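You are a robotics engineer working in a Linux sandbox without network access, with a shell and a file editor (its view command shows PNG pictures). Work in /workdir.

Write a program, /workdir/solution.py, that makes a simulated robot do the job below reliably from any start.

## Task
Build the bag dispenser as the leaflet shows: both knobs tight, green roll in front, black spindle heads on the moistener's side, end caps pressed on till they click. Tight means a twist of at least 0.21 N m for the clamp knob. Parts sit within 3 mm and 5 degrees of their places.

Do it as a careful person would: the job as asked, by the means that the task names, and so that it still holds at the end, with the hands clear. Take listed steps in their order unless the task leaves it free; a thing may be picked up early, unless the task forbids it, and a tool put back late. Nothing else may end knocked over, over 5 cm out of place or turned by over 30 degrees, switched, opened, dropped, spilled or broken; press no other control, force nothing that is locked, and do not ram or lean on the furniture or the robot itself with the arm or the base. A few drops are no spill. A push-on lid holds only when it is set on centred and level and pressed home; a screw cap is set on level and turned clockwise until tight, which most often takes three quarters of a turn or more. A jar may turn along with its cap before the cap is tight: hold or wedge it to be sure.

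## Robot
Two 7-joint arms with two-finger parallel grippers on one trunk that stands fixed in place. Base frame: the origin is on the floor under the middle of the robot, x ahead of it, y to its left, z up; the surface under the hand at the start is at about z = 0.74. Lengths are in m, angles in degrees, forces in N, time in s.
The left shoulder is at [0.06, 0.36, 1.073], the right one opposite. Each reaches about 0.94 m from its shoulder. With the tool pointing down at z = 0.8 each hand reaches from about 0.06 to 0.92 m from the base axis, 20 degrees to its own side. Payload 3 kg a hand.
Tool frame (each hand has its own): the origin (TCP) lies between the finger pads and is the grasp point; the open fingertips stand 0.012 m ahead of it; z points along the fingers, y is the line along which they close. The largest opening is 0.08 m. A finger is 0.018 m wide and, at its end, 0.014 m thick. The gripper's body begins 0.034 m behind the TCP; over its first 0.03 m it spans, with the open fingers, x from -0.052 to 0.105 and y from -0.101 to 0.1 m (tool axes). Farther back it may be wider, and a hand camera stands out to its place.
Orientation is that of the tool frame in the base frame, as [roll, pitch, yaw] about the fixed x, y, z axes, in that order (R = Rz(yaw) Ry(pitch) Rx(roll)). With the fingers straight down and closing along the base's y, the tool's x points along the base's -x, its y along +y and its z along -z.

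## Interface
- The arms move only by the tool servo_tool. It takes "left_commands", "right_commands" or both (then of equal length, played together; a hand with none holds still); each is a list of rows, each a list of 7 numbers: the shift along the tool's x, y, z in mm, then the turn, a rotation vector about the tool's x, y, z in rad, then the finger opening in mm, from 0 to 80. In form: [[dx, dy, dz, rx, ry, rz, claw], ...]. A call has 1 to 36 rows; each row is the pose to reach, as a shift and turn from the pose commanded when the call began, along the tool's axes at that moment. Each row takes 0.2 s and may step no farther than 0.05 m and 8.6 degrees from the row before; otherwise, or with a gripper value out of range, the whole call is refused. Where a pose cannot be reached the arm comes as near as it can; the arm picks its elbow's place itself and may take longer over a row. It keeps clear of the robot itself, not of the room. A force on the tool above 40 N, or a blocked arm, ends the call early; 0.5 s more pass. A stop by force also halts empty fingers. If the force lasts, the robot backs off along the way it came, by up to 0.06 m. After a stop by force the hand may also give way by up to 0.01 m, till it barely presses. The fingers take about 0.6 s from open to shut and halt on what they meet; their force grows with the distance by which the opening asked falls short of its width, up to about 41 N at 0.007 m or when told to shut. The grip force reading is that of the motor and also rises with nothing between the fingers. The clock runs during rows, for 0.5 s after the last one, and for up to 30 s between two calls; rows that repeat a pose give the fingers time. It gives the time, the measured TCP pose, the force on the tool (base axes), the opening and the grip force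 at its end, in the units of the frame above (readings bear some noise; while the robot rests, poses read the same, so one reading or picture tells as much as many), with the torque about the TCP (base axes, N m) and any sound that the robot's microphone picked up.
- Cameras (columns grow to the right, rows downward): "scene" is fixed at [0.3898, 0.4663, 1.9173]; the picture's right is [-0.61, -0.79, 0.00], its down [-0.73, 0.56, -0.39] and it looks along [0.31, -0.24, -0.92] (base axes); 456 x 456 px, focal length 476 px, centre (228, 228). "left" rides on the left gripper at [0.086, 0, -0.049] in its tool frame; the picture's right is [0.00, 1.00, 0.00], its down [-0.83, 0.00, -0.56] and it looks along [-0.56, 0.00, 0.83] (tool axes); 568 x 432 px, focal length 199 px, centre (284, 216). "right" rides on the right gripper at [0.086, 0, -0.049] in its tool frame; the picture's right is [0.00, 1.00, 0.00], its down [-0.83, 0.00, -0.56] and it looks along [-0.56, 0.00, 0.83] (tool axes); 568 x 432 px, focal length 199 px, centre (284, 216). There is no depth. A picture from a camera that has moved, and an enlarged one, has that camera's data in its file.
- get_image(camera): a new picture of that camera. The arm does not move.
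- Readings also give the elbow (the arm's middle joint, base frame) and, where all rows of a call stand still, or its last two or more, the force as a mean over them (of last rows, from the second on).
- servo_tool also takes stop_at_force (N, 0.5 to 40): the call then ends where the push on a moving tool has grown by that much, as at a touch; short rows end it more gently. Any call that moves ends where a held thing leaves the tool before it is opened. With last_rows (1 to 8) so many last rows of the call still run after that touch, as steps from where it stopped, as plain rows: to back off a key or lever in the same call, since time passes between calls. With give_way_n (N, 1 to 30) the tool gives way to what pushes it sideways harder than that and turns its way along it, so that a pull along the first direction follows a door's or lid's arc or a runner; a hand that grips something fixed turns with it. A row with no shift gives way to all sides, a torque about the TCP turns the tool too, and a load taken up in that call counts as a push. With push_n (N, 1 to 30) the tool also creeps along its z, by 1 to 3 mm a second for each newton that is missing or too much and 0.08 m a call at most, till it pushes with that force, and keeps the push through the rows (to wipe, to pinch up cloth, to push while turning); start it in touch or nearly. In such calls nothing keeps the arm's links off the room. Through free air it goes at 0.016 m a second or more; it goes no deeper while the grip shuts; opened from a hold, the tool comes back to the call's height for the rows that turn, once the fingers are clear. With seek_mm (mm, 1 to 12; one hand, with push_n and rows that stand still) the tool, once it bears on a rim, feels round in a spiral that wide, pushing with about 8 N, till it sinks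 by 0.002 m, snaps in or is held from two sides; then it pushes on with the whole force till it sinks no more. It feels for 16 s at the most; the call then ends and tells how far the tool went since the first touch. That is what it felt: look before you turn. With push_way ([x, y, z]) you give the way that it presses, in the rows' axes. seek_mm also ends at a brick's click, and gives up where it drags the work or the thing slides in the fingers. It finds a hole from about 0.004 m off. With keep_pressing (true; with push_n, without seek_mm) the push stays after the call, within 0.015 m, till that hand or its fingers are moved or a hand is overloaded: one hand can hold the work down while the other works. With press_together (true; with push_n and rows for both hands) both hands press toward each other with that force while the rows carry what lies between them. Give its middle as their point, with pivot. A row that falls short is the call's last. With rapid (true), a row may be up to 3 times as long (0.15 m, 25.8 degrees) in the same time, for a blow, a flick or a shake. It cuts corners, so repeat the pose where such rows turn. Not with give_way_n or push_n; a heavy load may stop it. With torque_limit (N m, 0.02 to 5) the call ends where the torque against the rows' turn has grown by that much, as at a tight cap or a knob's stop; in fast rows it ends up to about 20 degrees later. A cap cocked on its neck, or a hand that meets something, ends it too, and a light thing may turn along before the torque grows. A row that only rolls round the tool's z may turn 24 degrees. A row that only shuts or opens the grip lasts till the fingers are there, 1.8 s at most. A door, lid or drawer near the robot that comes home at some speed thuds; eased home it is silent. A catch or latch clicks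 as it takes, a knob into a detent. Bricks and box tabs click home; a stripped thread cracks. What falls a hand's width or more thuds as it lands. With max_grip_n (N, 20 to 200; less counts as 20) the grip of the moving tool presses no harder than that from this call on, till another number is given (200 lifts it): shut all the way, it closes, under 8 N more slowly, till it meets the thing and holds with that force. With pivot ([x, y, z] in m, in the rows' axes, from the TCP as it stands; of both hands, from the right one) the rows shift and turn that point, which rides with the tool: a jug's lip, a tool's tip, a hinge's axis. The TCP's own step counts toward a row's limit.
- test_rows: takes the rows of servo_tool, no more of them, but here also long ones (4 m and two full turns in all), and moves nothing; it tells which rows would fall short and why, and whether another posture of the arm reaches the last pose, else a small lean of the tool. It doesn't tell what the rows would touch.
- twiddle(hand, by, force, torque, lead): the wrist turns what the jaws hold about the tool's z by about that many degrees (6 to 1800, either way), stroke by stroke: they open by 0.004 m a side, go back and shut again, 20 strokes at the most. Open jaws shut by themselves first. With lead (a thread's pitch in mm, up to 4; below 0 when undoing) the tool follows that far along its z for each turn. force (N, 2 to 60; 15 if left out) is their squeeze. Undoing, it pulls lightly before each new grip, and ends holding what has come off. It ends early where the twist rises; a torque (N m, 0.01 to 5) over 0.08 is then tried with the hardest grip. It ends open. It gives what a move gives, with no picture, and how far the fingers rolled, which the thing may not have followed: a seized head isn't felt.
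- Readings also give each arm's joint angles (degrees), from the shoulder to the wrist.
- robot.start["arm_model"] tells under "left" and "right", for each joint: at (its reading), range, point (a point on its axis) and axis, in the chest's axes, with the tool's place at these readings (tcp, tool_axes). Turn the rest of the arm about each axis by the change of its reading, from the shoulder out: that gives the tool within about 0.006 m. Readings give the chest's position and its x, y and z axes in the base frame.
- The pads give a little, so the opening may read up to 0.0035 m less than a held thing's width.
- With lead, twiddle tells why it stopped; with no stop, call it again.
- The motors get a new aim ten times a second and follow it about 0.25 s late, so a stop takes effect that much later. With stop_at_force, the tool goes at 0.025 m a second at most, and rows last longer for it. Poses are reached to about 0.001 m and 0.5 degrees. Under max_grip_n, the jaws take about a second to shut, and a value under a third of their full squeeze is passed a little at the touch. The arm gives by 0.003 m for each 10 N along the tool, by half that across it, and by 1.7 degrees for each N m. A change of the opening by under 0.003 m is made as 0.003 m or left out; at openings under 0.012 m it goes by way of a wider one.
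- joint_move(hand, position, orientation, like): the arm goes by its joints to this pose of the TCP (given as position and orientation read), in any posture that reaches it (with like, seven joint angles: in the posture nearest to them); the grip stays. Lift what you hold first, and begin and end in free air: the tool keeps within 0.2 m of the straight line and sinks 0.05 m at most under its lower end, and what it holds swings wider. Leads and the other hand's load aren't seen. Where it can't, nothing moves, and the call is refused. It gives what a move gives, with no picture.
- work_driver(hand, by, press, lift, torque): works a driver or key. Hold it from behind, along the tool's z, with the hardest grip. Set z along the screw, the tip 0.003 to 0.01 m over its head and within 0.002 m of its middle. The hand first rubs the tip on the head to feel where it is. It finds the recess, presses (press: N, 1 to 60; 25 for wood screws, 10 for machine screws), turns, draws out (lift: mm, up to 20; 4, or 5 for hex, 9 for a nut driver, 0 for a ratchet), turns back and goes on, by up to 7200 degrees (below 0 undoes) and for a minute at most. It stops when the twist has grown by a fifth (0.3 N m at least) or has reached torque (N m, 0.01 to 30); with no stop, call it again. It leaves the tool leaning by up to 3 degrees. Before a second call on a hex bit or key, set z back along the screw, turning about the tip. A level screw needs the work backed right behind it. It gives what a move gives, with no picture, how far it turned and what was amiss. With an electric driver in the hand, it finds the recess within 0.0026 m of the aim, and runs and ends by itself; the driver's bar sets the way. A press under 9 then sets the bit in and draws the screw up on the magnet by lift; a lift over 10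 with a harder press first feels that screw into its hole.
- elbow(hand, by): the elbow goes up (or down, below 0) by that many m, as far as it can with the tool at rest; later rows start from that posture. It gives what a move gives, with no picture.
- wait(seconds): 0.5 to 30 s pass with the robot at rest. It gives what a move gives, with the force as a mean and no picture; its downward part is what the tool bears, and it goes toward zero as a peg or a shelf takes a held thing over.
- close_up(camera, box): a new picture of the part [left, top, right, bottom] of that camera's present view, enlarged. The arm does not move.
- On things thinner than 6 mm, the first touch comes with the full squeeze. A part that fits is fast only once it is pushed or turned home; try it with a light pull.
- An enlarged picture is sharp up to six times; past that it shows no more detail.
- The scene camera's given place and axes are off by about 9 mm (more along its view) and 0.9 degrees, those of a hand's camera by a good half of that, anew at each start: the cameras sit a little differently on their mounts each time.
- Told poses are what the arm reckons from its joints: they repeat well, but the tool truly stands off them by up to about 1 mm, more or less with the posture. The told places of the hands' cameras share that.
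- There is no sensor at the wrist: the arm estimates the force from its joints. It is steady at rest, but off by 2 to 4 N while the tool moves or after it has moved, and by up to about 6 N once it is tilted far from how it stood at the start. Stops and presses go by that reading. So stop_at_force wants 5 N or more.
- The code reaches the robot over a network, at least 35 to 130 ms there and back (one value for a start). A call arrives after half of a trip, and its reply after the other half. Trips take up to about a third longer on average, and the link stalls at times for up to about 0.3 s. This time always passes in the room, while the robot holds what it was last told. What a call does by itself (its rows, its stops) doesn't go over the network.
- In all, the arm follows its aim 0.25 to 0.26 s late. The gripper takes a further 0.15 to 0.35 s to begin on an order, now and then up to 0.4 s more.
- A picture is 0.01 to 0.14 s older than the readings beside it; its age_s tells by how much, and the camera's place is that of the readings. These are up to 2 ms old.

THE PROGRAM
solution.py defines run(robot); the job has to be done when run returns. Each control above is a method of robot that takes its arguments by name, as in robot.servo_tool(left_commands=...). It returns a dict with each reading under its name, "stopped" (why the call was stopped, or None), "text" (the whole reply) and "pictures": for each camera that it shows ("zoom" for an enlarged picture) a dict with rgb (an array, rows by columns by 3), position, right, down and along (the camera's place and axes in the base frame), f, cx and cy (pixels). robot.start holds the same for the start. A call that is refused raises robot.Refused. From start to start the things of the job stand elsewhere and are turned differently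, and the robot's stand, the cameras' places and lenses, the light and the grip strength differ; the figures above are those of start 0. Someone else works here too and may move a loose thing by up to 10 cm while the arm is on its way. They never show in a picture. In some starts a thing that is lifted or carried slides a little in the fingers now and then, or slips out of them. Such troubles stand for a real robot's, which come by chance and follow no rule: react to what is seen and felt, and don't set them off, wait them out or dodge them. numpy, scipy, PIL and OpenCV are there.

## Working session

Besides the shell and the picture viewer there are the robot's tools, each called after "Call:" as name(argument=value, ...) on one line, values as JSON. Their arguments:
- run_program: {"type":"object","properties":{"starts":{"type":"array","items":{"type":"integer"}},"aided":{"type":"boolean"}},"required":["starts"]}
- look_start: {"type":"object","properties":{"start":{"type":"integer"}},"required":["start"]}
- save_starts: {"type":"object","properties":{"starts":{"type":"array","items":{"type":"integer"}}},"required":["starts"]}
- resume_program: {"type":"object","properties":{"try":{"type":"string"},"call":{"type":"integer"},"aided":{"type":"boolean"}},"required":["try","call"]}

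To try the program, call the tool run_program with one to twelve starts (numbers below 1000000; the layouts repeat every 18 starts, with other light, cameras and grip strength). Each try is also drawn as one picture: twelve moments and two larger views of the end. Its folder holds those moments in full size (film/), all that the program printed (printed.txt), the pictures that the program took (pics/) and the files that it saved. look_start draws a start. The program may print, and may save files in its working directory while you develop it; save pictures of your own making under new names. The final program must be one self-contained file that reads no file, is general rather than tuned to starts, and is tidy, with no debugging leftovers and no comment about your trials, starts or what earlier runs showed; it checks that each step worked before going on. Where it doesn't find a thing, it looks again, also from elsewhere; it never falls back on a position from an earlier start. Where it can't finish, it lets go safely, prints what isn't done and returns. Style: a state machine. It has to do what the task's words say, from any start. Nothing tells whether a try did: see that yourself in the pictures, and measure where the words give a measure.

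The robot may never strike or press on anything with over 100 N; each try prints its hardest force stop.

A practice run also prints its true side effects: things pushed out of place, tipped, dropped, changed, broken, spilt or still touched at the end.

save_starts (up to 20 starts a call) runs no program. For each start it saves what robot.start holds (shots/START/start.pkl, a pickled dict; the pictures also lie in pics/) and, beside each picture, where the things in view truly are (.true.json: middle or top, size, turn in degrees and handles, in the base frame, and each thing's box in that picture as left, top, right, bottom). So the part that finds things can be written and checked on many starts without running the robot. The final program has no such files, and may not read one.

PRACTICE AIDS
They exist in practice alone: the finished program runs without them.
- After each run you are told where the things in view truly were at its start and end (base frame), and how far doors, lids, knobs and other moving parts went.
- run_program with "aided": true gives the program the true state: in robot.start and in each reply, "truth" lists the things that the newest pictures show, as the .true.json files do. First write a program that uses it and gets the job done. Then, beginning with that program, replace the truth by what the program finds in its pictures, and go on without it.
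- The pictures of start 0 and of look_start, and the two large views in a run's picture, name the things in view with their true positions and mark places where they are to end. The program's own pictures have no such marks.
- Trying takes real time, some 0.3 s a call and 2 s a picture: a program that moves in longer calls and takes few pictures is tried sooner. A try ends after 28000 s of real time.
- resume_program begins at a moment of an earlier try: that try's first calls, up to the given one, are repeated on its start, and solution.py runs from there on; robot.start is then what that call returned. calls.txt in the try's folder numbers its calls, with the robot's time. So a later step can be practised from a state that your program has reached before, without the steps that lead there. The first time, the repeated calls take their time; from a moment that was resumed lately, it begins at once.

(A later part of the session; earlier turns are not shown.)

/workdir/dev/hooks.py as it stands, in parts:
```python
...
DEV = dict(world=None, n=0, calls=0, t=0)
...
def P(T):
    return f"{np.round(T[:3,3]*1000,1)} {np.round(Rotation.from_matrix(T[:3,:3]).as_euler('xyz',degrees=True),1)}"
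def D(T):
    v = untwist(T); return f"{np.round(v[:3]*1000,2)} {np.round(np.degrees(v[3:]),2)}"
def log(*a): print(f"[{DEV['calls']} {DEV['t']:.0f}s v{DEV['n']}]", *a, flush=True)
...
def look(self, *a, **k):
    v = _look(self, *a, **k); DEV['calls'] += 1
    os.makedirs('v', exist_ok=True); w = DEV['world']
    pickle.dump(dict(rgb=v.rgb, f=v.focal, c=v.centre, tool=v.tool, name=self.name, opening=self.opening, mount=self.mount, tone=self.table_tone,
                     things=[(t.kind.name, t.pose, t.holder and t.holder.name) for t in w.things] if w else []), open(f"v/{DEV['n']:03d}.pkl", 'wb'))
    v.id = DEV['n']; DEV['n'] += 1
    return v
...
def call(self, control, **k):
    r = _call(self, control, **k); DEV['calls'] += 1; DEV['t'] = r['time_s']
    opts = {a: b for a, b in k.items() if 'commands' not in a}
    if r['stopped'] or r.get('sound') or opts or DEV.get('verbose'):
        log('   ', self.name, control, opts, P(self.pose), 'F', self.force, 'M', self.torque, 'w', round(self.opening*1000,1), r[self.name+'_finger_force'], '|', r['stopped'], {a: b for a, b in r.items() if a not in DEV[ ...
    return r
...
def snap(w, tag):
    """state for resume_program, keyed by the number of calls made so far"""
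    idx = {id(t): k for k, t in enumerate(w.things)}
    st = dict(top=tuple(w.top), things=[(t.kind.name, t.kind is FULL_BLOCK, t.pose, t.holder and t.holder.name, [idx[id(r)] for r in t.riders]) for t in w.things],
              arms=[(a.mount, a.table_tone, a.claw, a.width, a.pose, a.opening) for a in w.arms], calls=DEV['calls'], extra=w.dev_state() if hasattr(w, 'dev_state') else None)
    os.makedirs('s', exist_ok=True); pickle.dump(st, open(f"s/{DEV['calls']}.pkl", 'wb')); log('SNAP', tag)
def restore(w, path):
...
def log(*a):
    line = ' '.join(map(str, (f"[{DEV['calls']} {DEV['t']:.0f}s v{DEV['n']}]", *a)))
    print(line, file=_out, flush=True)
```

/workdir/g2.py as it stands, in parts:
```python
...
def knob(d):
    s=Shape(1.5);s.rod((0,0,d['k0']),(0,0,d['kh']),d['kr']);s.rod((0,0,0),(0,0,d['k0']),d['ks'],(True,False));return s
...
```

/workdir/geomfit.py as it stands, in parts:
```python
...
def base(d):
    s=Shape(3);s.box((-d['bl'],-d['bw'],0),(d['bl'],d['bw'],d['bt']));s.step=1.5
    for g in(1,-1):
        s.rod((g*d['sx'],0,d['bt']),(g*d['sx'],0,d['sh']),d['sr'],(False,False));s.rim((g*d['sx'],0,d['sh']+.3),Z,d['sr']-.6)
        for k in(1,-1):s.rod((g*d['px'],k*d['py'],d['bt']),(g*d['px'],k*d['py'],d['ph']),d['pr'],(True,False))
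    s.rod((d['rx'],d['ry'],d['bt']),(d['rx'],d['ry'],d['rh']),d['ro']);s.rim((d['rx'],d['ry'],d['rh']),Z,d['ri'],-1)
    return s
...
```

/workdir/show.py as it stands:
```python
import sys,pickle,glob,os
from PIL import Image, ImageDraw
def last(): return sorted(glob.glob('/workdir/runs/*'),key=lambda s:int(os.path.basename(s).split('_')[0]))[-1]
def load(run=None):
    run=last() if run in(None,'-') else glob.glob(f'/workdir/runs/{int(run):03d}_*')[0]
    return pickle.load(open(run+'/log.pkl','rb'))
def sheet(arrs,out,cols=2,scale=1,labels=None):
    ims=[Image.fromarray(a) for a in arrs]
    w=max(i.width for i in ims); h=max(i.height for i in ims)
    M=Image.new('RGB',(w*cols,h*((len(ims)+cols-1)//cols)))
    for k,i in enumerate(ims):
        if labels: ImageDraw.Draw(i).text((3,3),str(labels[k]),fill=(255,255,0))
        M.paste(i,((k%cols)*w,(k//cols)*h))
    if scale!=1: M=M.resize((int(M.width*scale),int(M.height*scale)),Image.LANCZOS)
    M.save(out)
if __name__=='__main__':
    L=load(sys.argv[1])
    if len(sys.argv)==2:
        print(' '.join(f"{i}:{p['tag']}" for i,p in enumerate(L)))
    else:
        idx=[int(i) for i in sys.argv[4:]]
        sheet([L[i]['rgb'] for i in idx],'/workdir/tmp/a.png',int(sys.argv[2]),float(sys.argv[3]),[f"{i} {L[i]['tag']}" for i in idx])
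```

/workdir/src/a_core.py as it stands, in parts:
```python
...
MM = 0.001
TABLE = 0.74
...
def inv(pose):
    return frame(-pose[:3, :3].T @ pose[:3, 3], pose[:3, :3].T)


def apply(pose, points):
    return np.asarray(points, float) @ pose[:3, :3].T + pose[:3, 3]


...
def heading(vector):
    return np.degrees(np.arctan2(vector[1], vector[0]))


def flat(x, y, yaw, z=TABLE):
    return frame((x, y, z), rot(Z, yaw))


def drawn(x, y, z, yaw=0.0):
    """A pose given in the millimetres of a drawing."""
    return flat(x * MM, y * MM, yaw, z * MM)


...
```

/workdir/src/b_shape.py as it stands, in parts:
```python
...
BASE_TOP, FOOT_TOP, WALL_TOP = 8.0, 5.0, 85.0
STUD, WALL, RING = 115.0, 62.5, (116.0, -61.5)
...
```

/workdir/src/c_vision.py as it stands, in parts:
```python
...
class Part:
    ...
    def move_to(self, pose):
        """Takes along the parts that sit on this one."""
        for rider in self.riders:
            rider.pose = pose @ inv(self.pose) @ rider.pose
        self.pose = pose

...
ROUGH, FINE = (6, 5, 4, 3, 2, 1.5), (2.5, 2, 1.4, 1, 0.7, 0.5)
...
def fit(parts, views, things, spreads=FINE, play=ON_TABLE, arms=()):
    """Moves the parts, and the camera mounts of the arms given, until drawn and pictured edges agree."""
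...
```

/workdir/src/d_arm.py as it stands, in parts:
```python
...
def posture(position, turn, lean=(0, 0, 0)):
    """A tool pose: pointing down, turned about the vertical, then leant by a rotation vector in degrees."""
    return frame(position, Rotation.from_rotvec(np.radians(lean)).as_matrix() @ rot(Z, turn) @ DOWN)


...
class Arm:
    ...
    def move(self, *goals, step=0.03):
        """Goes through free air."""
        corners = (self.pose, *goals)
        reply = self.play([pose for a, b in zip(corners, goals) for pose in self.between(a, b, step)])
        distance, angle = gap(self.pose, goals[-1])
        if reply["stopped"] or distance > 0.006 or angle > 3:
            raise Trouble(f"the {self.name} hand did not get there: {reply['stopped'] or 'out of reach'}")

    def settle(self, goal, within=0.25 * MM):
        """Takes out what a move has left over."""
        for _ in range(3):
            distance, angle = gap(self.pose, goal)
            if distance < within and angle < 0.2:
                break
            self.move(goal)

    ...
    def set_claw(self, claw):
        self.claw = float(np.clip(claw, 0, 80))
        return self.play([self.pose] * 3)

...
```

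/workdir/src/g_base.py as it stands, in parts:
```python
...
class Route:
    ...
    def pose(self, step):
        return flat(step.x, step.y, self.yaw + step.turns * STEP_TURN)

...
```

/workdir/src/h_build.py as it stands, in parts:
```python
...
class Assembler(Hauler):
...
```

```bash
cd /workdir; cat src/g_base.py src/h_build.py dev/hooks.py dev/m_x.py dev/m_base.py build.py off.py
```

```text
# ---------------------------------------------------------------- turning the base to face the robot

FACING, STEP_TURN, STEP_LENGTH, AXLE = -90.0, 5.0, 0.015, 0.145
BEST_PLACE = np.array([0.665, 0.04])
FIXTURES = (LEAFLET, REST, BLOCK, NOTICE, TONGUE, SPINDLE)
Step = collections.namedtuple("Step", "x y turns stud move")


class Route:
    """A way for the base to a place where both hands can work on it with its front toward the robot.

    A hand lifts one stud a little; the base then trails on its far edge like a cart on its axle.
    """

    def __init__(self, world):
        self.world, self.yaw = world, heading(world.base.pose[:3, 0])
        others = [thing for thing in world.things if thing is not world.base]
        self.fixed = footprints([thing for thing in others if thing.kind in FIXTURES])
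        self.movable = footprints([thing for thing in others if thing.kind not in FIXTURES])
        self.plate = np.stack(np.meshgrid(np.linspace(-0.142, 0.142, 21), np.linspace(-0.088, 0.088, 13), [0]), -1).reshape(-1, 3)
        self.offsets = functools.cache(self.offsets)

    def offsets(self, turns):
        cells = np.round(self.plate @ rot(Z, self.yaw + turns * STEP_TURN).T / CELL).astype(int)
        return cells[:, 0] * self.fixed.shape[1] + cells[:, 1]

    def pose(self, step):
        return flat(step.x, step.y, self.yaw + step.turns * STEP_TURN)

    def rooms(self, step):
        row, column = round((step.x - AREA[0][0]) / CELL), round((step.y - AREA[0][1]) / CELL)
        cells = self.offsets(step.turns) + row * self.fixed.shape[1] + column
        return self.fixed.take(cells, mode="clip").min(), self.movable.take(cells, mode="clip").min()

    def askew(self, step):
        return abs(wrap(self.yaw + step.turns * STEP_TURN - FACING))

    def will_do(self, step, slack=0.0):
        """Facing the robot, well on the table, and with its back within the left hand's reach."""
        return (self.askew(step) < 3 + 300 * slack and step.x > self.world.top.front + 0.095 - slack and step.y < 0.14 + slack
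                and math.hypot(step.x + 0.012, 0.36 - step.y) < 0.775 + slack)

    def inset(self, step):
        """How far the studs, pins and ring keep from the table's edge, on which they can catch."""
        yaw = math.radians(self.yaw + step.turns * STEP_TURN)
        cos, sin = math.cos(yaw), math.sin(yaw)
        nearest = min(-STUD * abs(cos) - 4, -83 * abs(cos) - 24 * abs(sin) - 3, RING[0] * cos - RING[1] * sin - 24.5)
        return step.x + nearest * MM - self.world.top.front

    def following(self, step):
        yaw = math.radians(self.yaw + step.turns * STEP_TURN)
        for stud, move in itertools.product((1, -1), ((1, 0), (-1, 0), (0, 1), (0, -1))):
            ahead = STEP_LENGTH * move[0] - stud * AXLE
            axle = step.x + ahead * math.cos(yaw), step.y + ahead * math.sin(yaw)
            after = yaw + math.radians(STEP_TURN) * move[1]
            cos, sin = stud * math.cos(after), stud * math.sin(after)
            x, y = axle[0] + AXLE * cos, axle[1] + AXLE * sin
            on_table = min(x - 0.035, axle[0] - 0.088 * abs(sin) - 0.006) > self.world.top.front and abs(y) < 0.3
            if on_table and math.hypot(x + STUD * MM * cos - 0.06, abs(y + STUD * MM * sin) - 0.36) < 0.78:
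                yield Step(x, y, step.turns + move[1], stud, move)

    def plan(self, stud=0):
        """The steps from where the base is; none if it may stay. Loose parts may lie in their way."""
        start = Step(*self.world.base.pose[:2, 3], 0, stud, None)
        if self.will_do(start, 0.006):
            return []
        margins = np.minimum(0.012, np.array(self.rooms(start)) - CELL / 2)
        queue, seen, order = [(0.0, 0, 0.0, (start,), False)], set(), itertools.count(1)
        while queue:
            _, _, cost, steps, arrived = heapq.heappop(queue)
            last = steps[-1]
            key = round(last.x / 0.008), round(last.y / 0.008), last.turns, last.stud
            if arrived:
                return list(steps[1:])
            if key in seen or abs(last.turns) * STEP_TURN > 280:
                continue
            seen.add(key)
            if self.will_do(last):
                total = cost + 3 * math.hypot(last.x - BEST_PLACE[0], 0.6 * (last.y - BEST_PLACE[1]))
                heapq.heappush(queue, (total, next(order), total, steps, True))
            for step in self.following(last):
                fixed, movable = self.rooms(step)
                if fixed >= margins[0]:
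                    tightness = 1 + 100 * max(0.0, 0.03 - min(fixed, movable)) + 0.5 * (self.inset(step) < 0.008)
                    total = (cost + (0.022 if step.move[1] else 0.015) * tightness + 0.12 * (movable < margins[1])
                             + 0.4 * (step.stud != last.stud) + 0.08 * (step.move != last.move))
                    heapq.heappush(queue, (total + 0.008 * self.askew(step), next(order), total, steps + (step,), False))
        raise Trouble("there is no way to turn the base toward the robot")

    def in_the_way(self, steps):
        base = self.world.base
        return [thing for thing in self.world.things if thing is not base and thing.kind not in FIXTURES
                and min(clearance(base.shape, self.pose(step), thing.shape, thing.pose) for step in steps)
                < min(0.006, clearance(base.shape, base.pose, thing.shape, thing.pose) - 3 * MM)]


class Hauler(Handler):
    stud = 0

    def stud_tool(self, pose, stud, angle):
        """The tool on a stud of the base, turned by an angle against the base."""
        return posture(apply(pose, np.array([stud * STUD, 0, 26]) * MM), heading(pose[:3, 0]) + angle)

    def steps_followed(self, arm, angle, route, leg):
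        """The leading steps through which one grip on a stud can go."""
        tool = self.stud_tool(self.base.pose, leg[0].stud, angle)
        if arm.strain(tool) > 1 or self.room(arm, tool, 0.024, [self.base]) < 0.006:
            return []
        for count, step in enumerate(leg):
            before, tool = tool, self.stud_tool(route.pose(step), step.stud, angle)
            if (arm.strain(tool) > 1 or abs(arm.turn_of(tool) - arm.turn_of(before)) > 90
                    or self.room(arm, tool, 0.024, [self.base]) < 0.006):
                return leg[:count]
        return leg

    def haul(self, route, steps):
        """Takes a stud and leads the base through a run of like steps; gives the number of steps done.

        The stud creeps out along the pads, so the fingers close as nearly as they can along the way it goes.
        """
        stud, move = steps[0].stud, steps[0].move
        run = list(itertools.takewhile(lambda step: (step.stud, step.move) == (stud, move), steps[:7]))
        insets = [route.inset(step) for step in run]
        climbs = min(insets) < 0.025 and insets[-1] >= insets[0]
        options = []
        for arm, angle in itertools.product(self.arms, range(0, 360, 15)):
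            skew = abs(wrap(angle - 90 * move[0], 180))
            leg = self.steps_followed(arm, angle, route, run[:3] if climbs or skew > 15 else run)
            distance, turn = gap(arm.pose, self.stud_tool(self.base.pose, stud, angle))
            if leg:
                options.append((skew / 20 + distance * 4 + turn / 100 - len(leg), skew, arm, angle, leg))
        if not options:
            tool = self.stud_tool(self.base.pose, stud, 0)
            self.set_aside(min(self.loose(CHEEK), key=lambda cheek: gap(cheek.pose, tool)[0]), [route.pose(step) for step in steps])
            return 0
        _, skew, arm, angle, leg = min(options, key=lambda option: option[0])
        self.visit(arm, shifted(self.stud_tool(self.base.pose, stud, angle), 0.04 * Z), 24)
        if not self.measure(arm, self.base):
            raise Lost(self.base)
        tool = self.stud_tool(self.base.pose, stud, angle)
        arm.move(tool, step=0.015)
        arm.set_claw(0)
        if not 0.004 < arm.opening < 0.011:
            raise Lost(self.base)
        tools = [tool] + [self.stud_tool(route.pose(step), stud, angle) for step in leg]
        tools[-1] = shifted(tools[-1], 1.5 * MM * unit(tools[-1][:3, 3] - tools[-2][:3, 3]))
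        corners = [tool] + [shifted(corner, (0.011 if climbs else 0.007) * Z) for corner in tools] + [tools[-1]]
        pace = 0.004 if climbs or skew > 15 else 0.01
        reply = arm.play([pose for a, b in zip(corners, corners[1:]) for pose in arm.between(a, b, pace)], tool)
        log('   haul', len(leg), move, arm.name, angle, skew, arm.force, round(arm.opening*1000,1), P(arm.pose))  # DEV
        self.base.pose = route.pose(leg[-1])
        arm.set_claw(24)
        arm.move(shifted(arm.pose, 0.04 * Z), step=0.015)
        if reply["stopped"] or not self.measure(arm, self.base, (12, 9) + ROUGH):
            raise Lost(self.base)
        return len(leg)

    def square_base(self):
        """Follows a route for as long as the base keeps to it; tells whether the base is in place."""
        route = Route(self)
        steps = route.plan(self.stud)
        if not steps:
            return True
        blockers = route.in_the_way(steps)
        log('route', len(steps), [b.kind.name for b in blockers], P(self.base.pose))  # DEV
        if blockers:
            self.set_aside(blockers[0], [route.pose(step) for step in steps])
        while steps and not blockers:
            count = self.haul(route, steps)
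            if not count:
                break
            distance, askew = gap(self.base.pose, route.pose(steps[count - 1]))
            self.stud, steps = steps[0].stud, steps[count:]
            if distance > 0.007 or askew > 2.5:
                break
        return False


# ---------------------------------------------------------------- putting the parts together

AS_SEEN = np.array([0.002, 0.002, 0.001, 0.004, 0.004, 0.015])


class Assembler(Hauler):
    def sight(self, arm, spot, radius=0.05):
        """Measures the load and the base against each other, in a whole picture and a close one of a spot on the base."""
        self.base.move_to(flat(*self.base.pose[:2, 3], heading(self.base.pose[:3, 0])))
        views = [arm.look(), arm.look(apply(self.base.pose, spot), radius)]
        parts = [self.base] + [arm.load] * bool(arm.load)
        before = [part.pose for part in parts]
        fit(parts, views, self.things, ROUGH[2:] + FINE[2:], AS_SEEN)
        log('   sight', *[f'{p.kind.name} {p.support:.2f} {D(inv(b) @ p.pose)}' for p, b in zip(parts, before)])  # DEV
        for part in parts:
            if part.support < SURE:
                raise Lost(part)

    def line_up(self, arm, place, like, offset, spot):
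        """Brings the load to an offset from its place on the base; gives the tool pose at the place itself."""
        for _ in range(3):
            self.sight(arm, spot)
            tool = self.tool_for(arm, self.base.pose @ place, like)
            goal = shifted(tool, self.base.pose[:3, :3] @ offset)
            distance = gap(arm.pose, goal)[0]
            arm.move(goal, step=0.008)
            arm.settle(goal)
            if distance < 1.5 * MM:
                break
        return tool

    def seat(self, arm, place, like, entry, spot, slack=1.2 * MM):
        """Lowers the load into its place on the base, where it begins to engage at a height of entry."""
        self.visit(arm, shifted(self.tool_for(arm, self.base.pose @ place, like), (entry + 0.018) * Z))
        for _ in range(3):
            tool = self.line_up(arm, place, like, (entry + 3 * MM) * Z, spot)
            arm.feel(tool[:3, 3] - arm.pose[:3, 3] - 3 * MM * Z, 8)
            log('   short', (arm.pose[:3, 3] - tool[:3, 3]) / MM)  # DEV
            if arm.pose[2, 3] - tool[2, 3] > slack:
                arm.play([arm.pose] * 4, push_n=10, seek_mm=3)
                log('   short', (arm.pose[:3, 3] - tool[:3, 3]) / MM)  # DEV
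            if arm.pose[2, 3] - tool[2, 3] < slack:
                return
            arm.move(shifted(tool, (entry + 0.006) * Z), step=0.005)
        raise Trouble(f"the {arm.load.kind.name} does not go into its place")

    def mount(self, part, place):
        part.pose = self.base.pose @ place
        self.base.riders.append(part)

    def fetch(self, kind, place, **wishes):
        """Takes up a loose part of a kind so that it can go to a place on the base."""
        target = self.base.pose @ place
        for part in sorted(self.loose(kind), key=lambda part: gap(part.pose, target)[0]):
            plan = self.choose(part, target, **wishes)
            if plan:
                log('fetch', kind.name, plan.arm.name, P(plan.pick), P(plan.place))  # DEV
                self.grasp(part, plan)
                return part, plan
        raise Trouble(f"no hand can bring a {kind.name} to its place")

    def fit_cheek(self, side):
        place = drawn(side * WALL, 0, BASE_TOP, 90 - 90 * side)
        cheek, plan = self.fetch(CHEEK, place)
        self.seat(plan.arm, place, plan.place, 0.02, np.array([side * 100, 0, 20]) * MM)
        self.release(plan.arm)
        self.mount(cheek, place)


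# ================= DEV HOOKS =================
import pickle, os, time as _time
np.set_printoptions(suppress=True, precision=2, linewidth=200)
DEV = dict(world=None, n=0, calls=0, t=0)
KINDS = {k.name: k for k in list(globals().values()) if isinstance(k, Kind) and k is not FULL_BLOCK}
def P(T):
    return f"{np.round(T[:3,3]*1000,1)} {np.round(Rotation.from_matrix(T[:3,:3]).as_euler('xyz',degrees=True),1)}"
def D(T):
    v = untwist(T); return f"{np.round(v[:3]*1000,2)} {np.round(np.degrees(v[3:]),2)}"
def log(*a): print(f"[{DEV['calls']} {DEV['t']:.0f}s v{DEV['n']}]", *a, flush=True)
_look = Arm.look
def look(self, *a, **k):
    v = _look(self, *a, **k); DEV['calls'] += 1
    os.makedirs('v', exist_ok=True); w = DEV['world']
    pickle.dump(dict(rgb=v.rgb, f=v.focal, c=v.centre, tool=v.tool, name=self.name, opening=self.opening, mount=self.mount, tone=self.table_tone,
                     things=[(t.kind.name, t.pose, t.holder and t.holder.name) for t in w.things] if w else []), open(f"v/{DEV['n']:03d}.pkl", 'wb'))
    v.id = DEV['n']; DEV['n'] += 1
    return v
Arm.look = look
_call = Arm.call
def call(self, control, **k):
    r = _call(self, control, **k); DEV['calls'] += 1; DEV['t'] = r['time_s']
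    opts = {a: b for a, b in k.items() if 'commands' not in a}
    if r['stopped'] or r.get('sound') or opts or DEV.get('verbose'):
        log('   ', self.name, control, opts, P(self.pose), 'F', self.force, 'M', self.torque, 'w', round(self.opening*1000,1), r[self.name+'_finger_force'], '|', r['stopped'], {a: b for a, b in r.items() if a not in DEV['keys'] and 'joints allow' not in a and 'stopped in' not in a and 'mean force' not in a})
    return r
Arm.call = call
_winit = World.__init__
def winit(self, robot):
    _winit(self, robot); DEV['world'] = self; DEV['keys'] = set(robot.start) | {'truth'}
World.__init__ = winit
def report(w):
    for t in w.things: print('   ', t.kind.name, np.round(t.middle*1000,1), P(t.pose), round(t.support,2))
    for a in w.arms: print('   ', a.name, D(inv(MOUNT) @ a.mount))
    print('    edge', w.top)
def snap(w, tag):
    """state for resume_program, keyed by the number of calls made so far"""
    idx = {id(t): k for k, t in enumerate(w.things)}
    st = dict(top=tuple(w.top), things=[(t.kind.name, t.kind is FULL_BLOCK, t.pose, t.holder and t.holder.name, [idx[id(r)] for r in t.riders]) for t in w.things],
              arms=[(a.mount, a.table_tone, a.claw, a.width, a.pose, a.opening) for a in w.arms], calls=DEV['calls'], extra=w.dev_state() if hasattr(w, 'dev_state') else None)
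    os.makedirs('s', exist_ok=True); pickle.dump(st, open(f"s/{DEV['calls']}.pkl", 'wb')); log('SNAP', tag)
def restore(w, path):
    st = pickle.load(open(path, 'rb')); w.top = TableTop(*st.get('top', (0.552,-.5,.65))); DEV['calls'] = st['calls']
    w.things = [Part(BLOCK if n == 'plate block' else KINDS[n], p) for n, full, p, h, r in st['things']]
    for t, (n, full, p, h, r) in zip(w.things, st['things']):
        t.riders = [w.things[k] for k in r]
        if h: t.holder = getattr(w, h); t.holder.load = t
    for a, v in zip(w.arms, st['arms']): a.mount, a.table_tone, a.claw, a.width, a.pose, a.opening = v
    w.base = w.all_of(BASE)[0]
    return st['extra']
_ainit = Arm.__init__
def ainit(self, robot, name):
    if name + '_position' not in robot.start:
        robot.start.update({h + k: v for h in HANDS for k, v in (('_position', [0,0,0]), ('_orientation', [0,0,0]), ('_gripper_width', 0.0), ('_contact_force', [0,0,0]), ('_torque', [0,0,0]))})
    _ainit(self, robot, name)
Arm.__init__ = ainit
_measure = World.measure
def measure(self, arm, part, *a, **k):
    b = part.pose; ok = _measure(self, arm, part, *a, **k)
    log('   measure', arm.name, part.kind.name, 'held' if part.holder else '', round(part.support, 2), D(inv(b) @ part.pose))
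    return ok
World.measure = measure
import builtins
_out = open('log.txt', 'w') if __name__ != '__main__' and 'TOP' not in globals() and not os.path.exists('/workdir/tmp/offline.%d' % os.getpid()) and os.getcwd() != '/workdir' else None
def log(*a):
    line = ' '.join(map(str, (f"[{DEV['calls']} {DEV['t']:.0f}s v{DEV['n']}]", *a)))
    print(line, file=_out, flush=True)
def run(robot):
    w = Assembler(robot); restore(w, '/workdir/runs/021_start25/s/109.pkl')
    side = 1; DEV['verbose'] = 1
    place = drawn(side * STUD, 0, BASE_TOP + FOOT_TOP); arm = w.right; knob = arm.load
    def st():
        w.sight(arm, np.array([side * STUD, 0, 25]) * MM); log('knob', D(inv(w.base.pose @ place) @ knob.pose))
    arm.play([arm.pose] * 10, push_n=6); st()
    arm.play([arm.pose @ drawn(0, 0, 0, a) for a in (-5, -10, -15, -15, -10, -5, 0, 5, 10, 15, 15)], push_n=6); st()
    arm.play([arm.pose] * 4, push_n=10, seek_mm=2); st()
def run(robot):
    w = Hauler(robot); views = w.tour(); print('missing', w.take_stock(views)); snap(w, 'stock')
    for k in range(20):
        if w.square_base(): break
    log('base', P(w.base.pose)); snap(w, 'base')
import sys,glob
s=''.join(open(f).read() for f in sorted(glob.glob('/workdir/src/*.py')))
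if len(sys.argv)==1: s=''.join(l for l in s.splitlines(True) if not l.rstrip().endswith('# DEV'))
else:
    s+=open('/workdir/dev/hooks.py').read()
    if len(sys.argv)>2: s+='\n'+'\n'.join(sys.argv[2:])+'\n'
    s+=open(f'/workdir/dev/m_{sys.argv[1]}.py').read()
compile(s,'solution.py','exec');open('/workdir/solution.py','w').write(s);print(len(s.splitlines()),'lines')
# offline helpers: exec the sources, load logged views
import glob,os,sys,pickle,json,types
exec(''.join(open(f).read() for f in sorted(glob.glob('/workdir/src/*.py'))))
exec(open('/workdir/dev/hooks.py').read())
from show import sheet
TOP=[c for c in list(globals().values()) if isinstance(c,type) and issubclass(c,World)][-1]
def rundir(r):
    if r in(None,'-'):return sorted(glob.glob('/workdir/runs/*'),key=lambda s:int(os.path.basename(s).split('_')[0]))[-1]
    r=str(r).split('.')
    return sorted(glob.glob(f'/workdir/runs/{int(r[0]):03d}_*'+(f'start{r[1]}' if r[1:] else '')))[0]
def fake(start=0):
    rb=types.SimpleNamespace(start=pickle.load(open(f'/workdir/shots/{start}/start.pkl','rb')));return TOP(rb)
def views(r,ids,w=None,restore=True):
    w=w or fake();out=[]
    for i in ids:
        d=pickle.load(open(f'{rundir(r)}/v/{i:03d}.pkl','rb'));a=getattr(w,d['name']);a.pose=d['tool'];a.opening=d['opening']
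        if restore:
            a.mount=d['mount'];a.table_tone=d['tone'];w.things=[Part(KINDS[n],p) for n,p,h in d['things']]
            for t,(n,p,h) in zip(w.things,d['things']):t.holder=h and getattr(w,h)
        v=View(a,dict(rgb=d['rgb'],f=d['f'],cx=d['c'][0]+.5,cy=d['c'][1]+.5));v.id=i;out.append(v)
    return w,out
def draw(v,things,r=10):
    im=v.rgb.copy()
    for t in things:
        p=apply(t.pose,t.shape.seen_from(apply(inv(t.pose),v.camera[:3,3]))[0]);px,_,ok=v.shows(p,things)
        for u in px[ok]:cv2.circle(im,(int(u[0]*16),int(u[1]*16)),r,(255,0,255),-1,cv2.LINE_AA,4)
    return im
def over(vs,things,cols=2,scale=1,out='/workdir/tmp/a.png'):sheet([draw(v,things) for v in vs],out,cols,scale,[v.id for v in vs])
def truth(s):
    T={}
    for c in ['scene','left','right']:
        for t in json.load(open(f'/workdir/shots/{s%18}/pics/000_{c}.true.json'))['things']:T[(t['name'],tuple(t['centre']))]=t
    return list(T.values())
if __name__=='__main__':
    # off.py RUN cols scale [raw] ids..  : logged views with the model as it stood when each was taken
    raw='raw' in sys.argv;ids=[int(a) for a in sys.argv[4:] if a!='raw'];ims=[]
    for i in ids:
        w,(v,)=views(sys.argv[1],[i]);ims.append(v.rgb if raw else draw(v,w.things))
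    sheet(ims,'/workdir/tmp/a.png',int(sys.argv[2]),float(sys.argv[3]),ids)
COL=dict(table=(90,60,40),grey=(220,220,220),black=(60,60,160),wood=(200,170,90),green=(0,200,0),blue=(0,200,255),red=(255,0,0),orange=(255,140,0))
def maskim(v):
    im=np.zeros_like(v.rgb)
    for k,c in COL.items():im[v.masks[k]]=c
    im[~v.past_hand]//=3
    return im
def true_world(s):
    w=fake(s%18);w.top=TableTop(.552,-.5,.65)
    for t in truth(s):
        n,c,y=t['name'],t['centre'],t['yaw'];F=flat(c[0],c[1],y)
        k={'dispenser base':(BASE,drawn(0,0,0)),'dispenser cheek':(CHEEK,drawn(-28.5,0,0)),'clamp knob':(KNOB,drawn(0,0,0)),'roll spindle':(SPINDLE,drawn(0,-63,26,90) if np.cos(np.radians(y))>0 else drawn(0,63,26,-90)),
           'red produce roll':(RED_ROLL,drawn(0,0,25.8,90)),'green produce roll':(GREEN_ROLL,drawn(0,0,25.8,90)),'finger moistener':(MOISTENER,drawn(0,0,0)),'end cap':(CAP,drawn(0,0,11.2,90)),
           'spindle rest':(REST,drawn(0,0,0)),'tongue bar':(FULL_BLOCK,drawn(0,28,0))}.get(n)
        if k:w.things.append(Part(k[0],F@k[1]))
    w.things.append(Part(LEAFLET,flat(.96,-.05,0)@LEAFLET.rests[0][0]))
    w.base=w.all_of(BASE)[0]
    if w.all_of(FULL_BLOCK):w.unpack(w.all_of(FULL_BLOCK)[0])
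    return w
```

```bash
cd /workdir; ls runs/023_start25 runs/023_start25/* | head -60; cat runs/023_start25/log.txt | cut -c1-400; tail -12 runs/023_start25/calls.txt | cut -c1-200; cat runs/019_start25/log.txt | cut -c1-220 | tail -40
```

```text
runs/023_start25/calls.txt
runs/023_start25/film.png
runs/023_start25/log.txt
runs/023_start25/printed.txt
runs/023_start25/solution.py

runs/023_start25:
calls.txt
film
film.png
log.txt
pics
printed.txt
solution.py
v

runs/023_start25/film:
00_149s.png
01_149s.png
02_157s.png
03_157s.png
04_166s.png
05_166s.png
06_176s.png
07_176s.png
08_188s.png
09_188s.png
10_188s.png
11_188s.png

runs/023_start25/pics:
134_zoom.json
134_zoom.png
136_right.json
136_right.png
137_zoom.json
137_zoom.png
139_right.json
139_right.png
140_zoom.json
140_zoom.png
143_right.json
143_right.png
144_zoom.json
144_zoom.png

runs/023_start25/v:
000.pkl
001.pkl
002.pkl
003.pkl
004.pkl
005.pkl
[110 179s v0]     right servo_tool {'push_n': 6} [709.2   6.1 798.4] [-179.7   -1.3  -87.9] F [-1.7 -0.9  5.9] M [-0.12  0.   -0.01] w 28.2 39.7 | None {'left_mean force': [0.81, 1.01, -0.81], 'right_mean force': [-2.03, -1.02, 5.45]}
[112 179s v2]    sight base 0.54 [ 0.13 -0.01  0.23] [ 0.08 -0.01 -0.03] knob 0.67 [-0.04 -0.01  0.03] [0.01 0.02 0.  ]
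[112 179s v2] knob [ 0.4   1.12 14.37] [  0.33  -0.02 120.12]
[113 182s v2]     right servo_tool {'push_n': 6} [708.4   7.  793.1] [-179.2   -1.5 -102.9] F [-1.4  1.4  0.5] M [-0.04  0.12 -0.13] w 28.2 39.8 | None {}
[115 182s v4]    sight base 0.60 [-0.21  0.24  0.07] [ 0.09 -0.04  0.03] knob 0.73 [ 0.01 -0.02  0.08] [ 0.01 -0.06  0.  ]
[115 182s v4] knob [-0.16  0.32  9.26] [  0.37  -0.69 105.1 ]
[116 188s v4]     right servo_tool {'push_n': 10, 'seek_mm': 2} [707.8   6.9 791. ] [-179.3   -1.3 -103. ] F [-1.3  0.2  0.7] M [-0.07  0.07 -0.09] w 28.2 40.0 | stopped in row 4 (right hand): it sank and bears again, or is held from two sides; the commanded pose is now the measured one {'left_mean force': [1.12, 1.42, -0.79], 'right_mean force': [-1.45, 0.35, 8.24], 'the right tool went since the
[118 188s v6]    sight base 0.59 [-0.03 -0.27  0.24] [ 0.07 -0.04 -0.14] knob 0.73 [ 0.13  0.69 -0.22] [ 0.97 -0.39  0.  ]
[118 188s v6] knob [-0.87  0.18  6.76] [  1.6    0.1  105.14]
107 176.0 s servo_tool
108 176.0 s get_image
109 176.1 s close_up
110 178.7 s servo_tool
111 178.7 s get_image
112 178.8 s close_up
113 182.0 s servo_tool
114 182.0 s get_image
115 182.1 s close_up
116 188.1 s servo_tool
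117 188.1 s get_image
118 188.2 s close_up
[18 39s v8] SNAP stock
[18 39s v8] route 2 [] [731.4 118.9 740. ] [  0.    0.  -98.8]
[20 60s v9]    measure left base  0.66 [0.11 0.24 0.  ] [ 0.    0.   -0.06]
[23 66s v9]    haul 2 (0, 1) left 0 0.0 [-0.6  4.7 -5.5] 7.4 [702.3 236.4 766.7] [179.9   0.1  90.9]
[26 70s v10]    measure left base  0.78 [ 0.78 -0.39  0.  ] [0.   0.   0.13]
[26 70s v10] base [705.8 119.7 740. ] [  0.    0.  -88.7]
[26 70s v10] SNAP base
[26 70s v10] fetch cheek left [940.9 305.2 815. ] [149.4 -10.4  73.7] [707.2  57.3 823. ] [180.  -12.    1.3]
[28 74s v11]    measure left cheek  0.85 [ 0.09 -0.47  0.  ] [ 0.    0.   -0.14]
[35 82s v12]    measure left cheek held 0.78 [ 0.13  2.27 -3.41] [1.18 0.12 0.02]
[38 86s v14]    sight base 0.73 [-0.59  0.17  0.35] [ 0.02 -0.01  0.29] cheek 0.83 [ 0.13 -0.17 -0.19] [ 0.01 -0.07  0.02]
[44 90s v16]    sight base 0.79 [-0.62 -0.51  0.42] [ 0.03 -0.03 -0.18] cheek 0.80 [ 0.06 -0.02 -0.02] [ 0.06 -0.03  0.01]
[50 94s v18]    sight base 0.85 [ 0.42 -0.11  0.02] [ 0.07 -0.06  0.06] cheek 0.81 [ 0.01 -0.02  0.01] [-0.04 -0.01 -0.01]
[55 103s v18]     left servo_tool {'stop_at_force': 8} [706.1  58.3 826.4] [179.9 -11.    1.4] F [-4.1  1.6  2.3] M [ 0.01 -0.54  0.  ] w 4.9 40.3 | None {}
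[55 103s v18]    short [-0.27 -0.15 -0.32]
[57 106s v18] SNAP cheek
[57 106s v18] fetch cheek right [ 856.9 -135.7  815. ] [-180.    25.   179.4] [683.6 182.6 822.9] [-179.9   25.1 -178.5]
[61 120s v19]    measure right cheek  0.5 [0.47 0.42 0.  ] [0.  0.  0.1]
[68 129s v20]    measure right cheek held 0.45 [ 0.35 -0.85 -0.01] [ 0.28 -0.07  0.06]
[71 134s v22]    sight base 0.52 [-1.04  0.44  0.29] [-0.03  0.04 -0.19] cheek 0.54 [ 0.05 -0.1   0.06] [0.41 0.07 0.02]
[77 138s v24]    sight base 0.57 [-0.11  0.13  0.08] [ 0.05  0.04 -0.11] cheek 0.54 [-0.01  0.07  0.03] [-0.03  0.01 -0.  ]
[82 147s v24]     right servo_tool {'stop_at_force': 8} [682.8 183.8 822.8] [ 179.8   25.7 -179. ] F [ 0.6 -2.8  4.5] M [0.27 0.34 0.26] w 4.9 39.7 | None {}
[82 147s v24]    short [0.06 0.51 0.02]
[84 150s v24] SNAP cheek
```

View /workdir/start0/pics/000_scene.png

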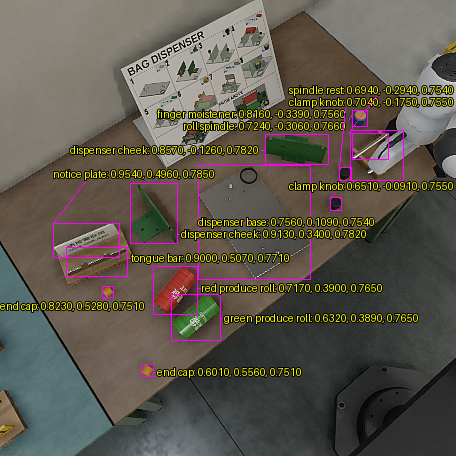

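```bash
cd /workdir; cat > dev/m_x.py <<'E'
def run(robot):
    w = Assembler(robot); restore(w, '/workdir/runs/021_start25/s/109.pkl'); DEV['calls'] = 118
    side = 1; DEV['verbose'] = 1
    place = drawn(side * STUD, 0, BASE_TOP + FOOT_TOP); arm = w.right; knob = arm.load
    arm.call('wait', seconds=0.5)
    def st():
        w.base.move_to(flat(*w.base.pose[:2, 3], heading(w.base.pose[:3, 0])))
        views = [arm.look(), arm.look(knob.middle, 0.04)]
        fit([w.base, knob], views, w.things, ROUGH[2:] + FINE[2:], np.array([0.002, 0.002, 0.004, 0.02, 0.02, 0.015]))
        log('knob', D(inv(w.base.pose @ place) @ knob.pose), knob.support)
    arm.set_claw(38); knob.holder = arm.load = None
    st()
    home = posture(np.r_[apply(w.base.pose, np.array([STUD, 0, 0]) * MM)[:2], TABLE + 0.051], heading(w.base.pose[:3, 0]) + 180)
    log(P(home), P(arm.pose))
    for k in range(4):
        arm.move(home @ drawn(0, 0, 0, -15))
        r = arm.call('twiddle', hand='right', by=30, force=15, torque=0.3, lead=1.5)
        log(r['text'])
        arm.claw = arm.opening / MM
        arm.move(home); st()
E
python3 build.py x
```

```text
1487 lines
```

Call:
resume_program(try="023_start25", call=118)

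```text
start 25: the program ran to its end; ended at 228 s after 24 calls; force stops 0; side effects: none; picture: runs/024_start25/film.png
truly, at the start (base frame, m): dispenser base middle [0.731, 0.119, 0.754], turned -99.0 degrees; dispenser cheek middle [0.877, -0.107, 0.782], turned 89.0 degrees; dispenser cheek middle [0.967, 0.295, 0.782], turned -22.0 degrees; green produce roll middle [0.636, 0.418, 0.765], turned 166.0 degrees; roll spindle middle [0.653, -0.325, 0.766], turned -169.0 degrees; red produce roll middle [0.717, 0.428, 0.765], turned 179.0 degrees; roll spindle middle [0.712, -0.316, 0.766], turned -169.0 degrees; tongue bar middle [0.837, 0.518, 0.771], turned -118.0 degrees; notice plate middle [0.886, 0.491, 0.785], turned -118.0 degrees; finger moistener middle [0.819, -0.279, 0.756], turned 111.0 degrees; clamp knob middle [0.636, -0.134, 0.755], turned -101.0 degrees; clamp knob middle [0.723, -0.137, 0.755], turned -73.0 degrees; end cap middle [0.722, 0.574, 0.751], turned 158.0 degrees; end cap middle [0.595, 0.508, 0.751], turned 159.0 degrees; spindle rest middle [0.681, -0.308, 0.754], turned -82.0 degrees; plate block middle [0.862, 0.504, 0.75], turned -118.0 degrees
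truly, at the end (base frame, m): dispenser base middle [0.705, 0.121, 0.754], turned -89.0 degrees; dispenser cheek middle [0.703, 0.213, 0.79], turned 91.0 degrees; dispenser cheek middle [0.707, 0.031, 0.79], turned -89.0 degrees; green produce roll middle [0.636, 0.418, 0.765], turned 166.0 degrees; roll spindle middle [0.653, -0.325, 0.766], turned -169.0 degrees; red produce roll middle [0.717, 0.428, 0.765], turned 179.0 degrees; roll spindle middle [0.712, -0.316, 0.766], turned -169.0 degrees; tongue bar middle [0.837, 0.518, 0.771], turned -118.0 degrees; notice plate middle [0.886, 0.491, 0.785], turned -118.0 degrees; finger moistener middle [0.819, -0.279, 0.756], turned 111.0 degrees; clamp knob middle [0.708, 0.006, 0.776], turned -176.0 degrees; end cap middle [0.722, 0.574, 0.751], turned 158.0 degrees; end cap middle [0.595, 0.508, 0.751], turned 159.0 degrees; spindle rest middle [0.681, -0.308, 0.754], turned -82.0 degrees; leaflet middle [1.1, -0.082, 0.873], turned -91.0 degrees
```

```bash
cd /workdir; cat runs/024_start25/log.txt | cut -c1-700 | grep -v "servo_tool" | head -50
```

```text
[119 189s v0]     right wait {'seconds': 0.5} [707.7   6.7 790.9] [-179.3   -1.4 -103. ] F [-0.7 -0.8  0.3] M [-0.06  0.09 -0.1 ] w 28.2 40.0 | None {}
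[122 191s v2] knob [-0.58  0.15  6.83] [  0.8   -0.34 105.14] 0.7191653503185709
[122 191s v2] [707.6   6.4 791. ] [180.    0.  -88.5] [707.7   6.7 790.9] [-179.3   -1.4 -103. ]
[124 199s v2]     right twiddle {'hand': 'right', 'by': 30, 'force': 15, 'torque': 0.3, 'lead': 1.5} [707.7   6.3 790.5] [-180.     0.1 -103.6] F [0.3 0.8 0.1] M [-0.17 -0.06 -0.07] w 44.6 0.0 | None {'fingers rolled': 30.0, 'strokes': 1}
[124 199s v2] time_s: 198.8
left_position: [0.4812, 0.52, 1.0316]
left_orientation: [180.0, -0.4, 179.8]
left_contact_force: [1.3, 1.4, -1.1]
left_mean force: [1.35, 1.46, -1.11]
left_torque: [-0.05, 0.17, -0.04]
left_gripper_width: 0.012
left_finger_force: 0.1
left_joint angles: [-25.9, -13.7, 5.1, 139.9, 1.3, 54.2, -22.0]
left_elbow: [0.067, 0.356, 1.399]
right_position: [0.7077, 0.0063, 0.7905]
right_orientation: [180.0, 0.1, -103.6]
right_contact_force: [0.3, 0.8, 0.1]
right_mean force: [0.31, 0.82, 0.06]
right_torque: [-0.17, -0.06, -0.07]
right_gripper_width: 0.0446
right_finger_force: 0.0
right_joint angles: [18.1, 57.6, 16.0, 73.3, -17.2, 51.3, -38.7]
right_elbow: [0.3471, -0.2419, 1.1749]
chest position: [0.0001, -0.0001, 1.0729]
chest axes: [[1.0, 0.0, 0.0], [0.0, 1.0, 0.0], [0.0, 0.0, 1.0]]
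fingers rolled: 30.0
strokes: 1
[127 200s v4] knob [-1.   -0.06  6.53] [  0.04  -0.3  105.15] 0.700804240963002
[129 208s v4]     right twiddle {'hand': 'right', 'by': 30, 'force': 15, 'torque': 0.3, 'lead': 1.5} [707.8   6.3 791.3] [ 179.9   -0.1 -103.4] F [ 1.6  1.  -1.4] M [-0.19  0.15 -0.02] w 44.5 0.0 | None {'fingers rolled': 30.0, 'strokes': 1}
[129 208s v4] time_s: 208.1
left_position: [0.4812, 0.52, 1.0316]
left_orientation: [180.0, -0.4, 179.8]
left_contact_force: [1.4, 1.5, -1.1]
left_mean force: [1.35, 1.47, -1.05]
left_torque: [-0.05, 0.16, -0.01]
left_gripper_width: 0.012
left_finger_force: 0.0
left_joint angles: [-25.9, -13.7, 5.1, 139.9, 1.3, 54.2, -22.0]
left_elbow: [0.0671, 0.356, 1.399]
right_position: [0.7078, 0.0063, 0.7913]
right_orientation: [179.9, -0.1, -103.4]
right_contact_force: [1.6, 1.0, -1.4]
right_mean force: [1.58, 0.84, -1.3]
right_torque: [-0.19, 0.15, -0.02]
right_gripper_width: 0.0445
right_finger_force: 0.0
right_joint angles: [18.2, 57.6, 15.8, 73.1, -17.0, 51.7, -39.0]
right_elbow: [0.347, -0.2421, 1.175]
chest position: [0.0001, -0.0001, 1.0729]
chest axes: [[1.0, 0.0, 0.0], [0.0, 1.0, 0.0], [0.0, 0.0, 1.0]]
```

```bash
cd /workdir; cat runs/024_start25/log.txt | cut -c1-400 | grep "^\[" | grep -v time_s
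```

```text
[119 189s v0]     right wait {'seconds': 0.5} [707.7   6.7 790.9] [-179.3   -1.4 -103. ] F [-0.7 -0.8  0.3] M [-0.06  0.09 -0.1 ] w 28.2 40.0 | None {}
[120 191s v0]     right servo_tool {} [707.7   6.7 790.9] [-179.3   -1.4 -103. ] F [-0.3 -1.2  0.4] M [-0.06  0.11 -0.1 ] w 38.2 0.1 | None {}
[122 191s v2] knob [-0.58  0.15  6.83] [  0.8   -0.34 105.14] 0.7191653503185709
[122 191s v2] [707.6   6.4 791. ] [180.    0.  -88.5] [707.7   6.7 790.9] [-179.3   -1.4 -103. ]
[123 193s v2]     right servo_tool {} [708.    6.7 790.8] [-179.8    0.1  -73.5] F [ 0.2 -2.7 -0.1] M [0.15 0.02 0.  ] w 38.2 0.2 | None {}
[124 199s v2]     right twiddle {'hand': 'right', 'by': 30, 'force': 15, 'torque': 0.3, 'lead': 1.5} [707.7   6.3 790.5] [-180.     0.1 -103.6] F [0.3 0.8 0.1] M [-0.17 -0.06 -0.07] w 44.6 0.0 | None {'fingers rolled': 30.0, 'strokes': 1}
[125 200s v2]     right servo_tool {} [707.5   6.6 790.8] [-179.9    0.   -88.5] F [ 1.5 -1.   0. ] M [-0.05  0.09 -0.12] w 44.6 0.1 | None {}
[127 200s v4] knob [-1.   -0.06  6.53] [  0.04  -0.3  105.15] 0.700804240963002
[128 202s v4]     right servo_tool {} [707.6   6.5 791.2] [179.7  -0.3 -73.5] F [ 0.4  0.5 -0.8] M [-0.19  0.01  0.14] w 44.6 0.2 | None {}
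[129 208s v4]     right twiddle {'hand': 'right', 'by': 30, 'force': 15, 'torque': 0.3, 'lead': 1.5} [707.8   6.3 791.3] [ 179.9   -0.1 -103.4] F [ 1.6  1.  -1.4] M [-0.19  0.15 -0.02] w 44.5 0.0 | None {'fingers rolled': 30.0, 'strokes': 1}
[130 209s v4]     right servo_tool {} [707.6   6.8 791.3] [-180.    -0.1  -88.5] F [-0.3 -1.2 -0.3] M [-0.06 -0.03  0.06] w 44.5 0.0 | None {}
[132 209s v6] knob [-0.7  -0.13  6.52] [ -0.36  -0.39 105.12] 0.6919721692337273
[133 211s v6]     right servo_tool {} [707.6   6.5 790.8] [179.7   0.1 -73.7] F [-0.3 -3.6 -1.2] M [0.34 0.07 0.04] w 44.5 0.1 | None {}
[134 217s v6]     right twiddle {'hand': 'right', 'by': 30, 'force': 15, 'torque': 0.3, 'lead': 1.5} [707.8   6.4 790.4] [ 179.7    0.1 -103.6] F [ 0.2  1.2 -0.3] M [-0.13 -0.05 -0.06] w 44.5 0.1 | None {'fingers rolled': 30.0, 'strokes': 1}
[135 219s v6]     right servo_tool {} [707.7   6.4 791. ] [-179.9   -0.2  -88.6] F [ 2.  -1.7 -0.2] M [ 0.12  0.   -0.21] w 44.5 0.0 | None {}
[137 219s v8] knob [-0.69 -0.11  6.45] [ -0.74  -0.56 105.14] 0.7042999267578125
[138 220s v8]     right servo_tool {} [707.5   6.1 791.4] [179.9   0.  -73.7] F [-0.8  0.1 -1.5] M [ 0.01 -0.1  -0.12] w 44.5 0.1 | None {}
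[139 227s v8]     right twiddle {'hand': 'right', 'by': 30, 'force': 15, 'torque': 0.3, 'lead': 1.5} [708.    6.2 791.3] [ 180.     0.1 -103.4] F [-0.6 -1.3  0.2] M [ 0.14 -0.11  0.08] w 44.5 0.0 | None {'fingers rolled': 30.0, 'strokes': 1}
[140 228s v8]     right servo_tool {} [707.1   6.  791.2] [-179.9    0.   -88.4] F [-0.4  0.   1.4] M [ 0.06 -0.1  -0.11] w 44.5 0.0 | None {}
[142 228s v10] knob [-0.42 -0.09  6.46] [ -1.06  -0.66 105.11] 0.7355422578327396
```

```bash
cd /workdir; python3 off.py 24 2 1 0 1 8 9
```

```text
(no output)
```

View /workdir/tmp/a.png

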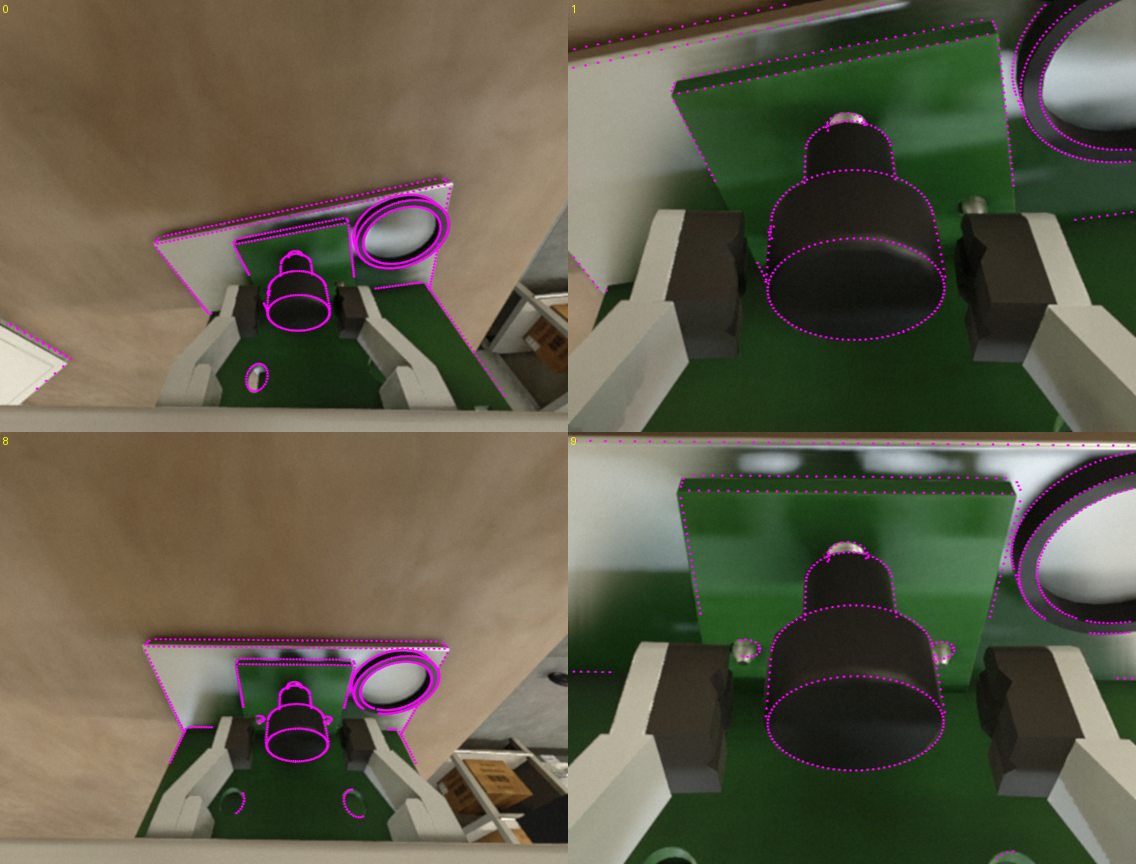

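```bash
cd /workdir; cat > dev/m_x.py <<'E'
def run(robot):
    w = Assembler(robot); restore(w, '/workdir/runs/021_start25/s/109.pkl'); DEV['calls'] = 118
    side = 1; DEV['verbose'] = 1
    place = drawn(side * STUD, 0, BASE_TOP + FOOT_TOP); arm = w.right; knob = arm.load
    arm.call('wait', seconds=0.5)
    def st():
        w.base.move_to(flat(*w.base.pose[:2, 3], heading(w.base.pose[:3, 0])))
        views = [arm.look(), arm.look(knob.middle, 0.04)]
        fit([w.base, knob], views, w.things, ROUGH[2:] + FINE[2:], np.array([0.002, 0.002, 0.004, 0.02, 0.02, 0.015]))
        log('knob', D(inv(w.base.pose @ place) @ knob.pose), knob.support, P(w.base.pose))
        return (inv(w.base.pose @ place) @ knob.pose)[2, 3]
    arm.set_claw(38); knob.holder = arm.load = None
    h = st()
    home = posture(np.r_[apply(w.base.pose, np.array([STUD, 0, 0]) * MM)[:2], TABLE + 0.050], heading(w.base.pose[:3, 0]) + 180)
    arm.move(home); arm.settle(home)
    def rows(seq): return [[0, 0, 0, 0, 0, math.radians(a), c] for a, c in seq]
    stroke = [(-15, 36), (-15, 24), (0, 24), (15, 24), (15, 24), (15, 36), (0, 36)]
    for k in range(20):
        if h < 0.9 * MM: break
        arm.call('servo_tool', right_commands=rows(stroke * 5)); h = st()
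    snap(w, 'near')
    for k in range(14):
        arm.call('servo_tool', right_commands=rows([(-15, 36), (-15, 36), (-15, 0), (-15, 0), (-15, 0)]))
        r = arm.call('servo_tool', right_commands=rows([(a, 0) for a in range(3, 31, 3)]), torque_limit=0.35)
        arm.call('wait', seconds=1)
        arm.set_claw(36); arm.move(home); st()
        if r['stopped']: snap(w, 'tight'); break
E
python3 build.py x
```

```text
1494 lines
```

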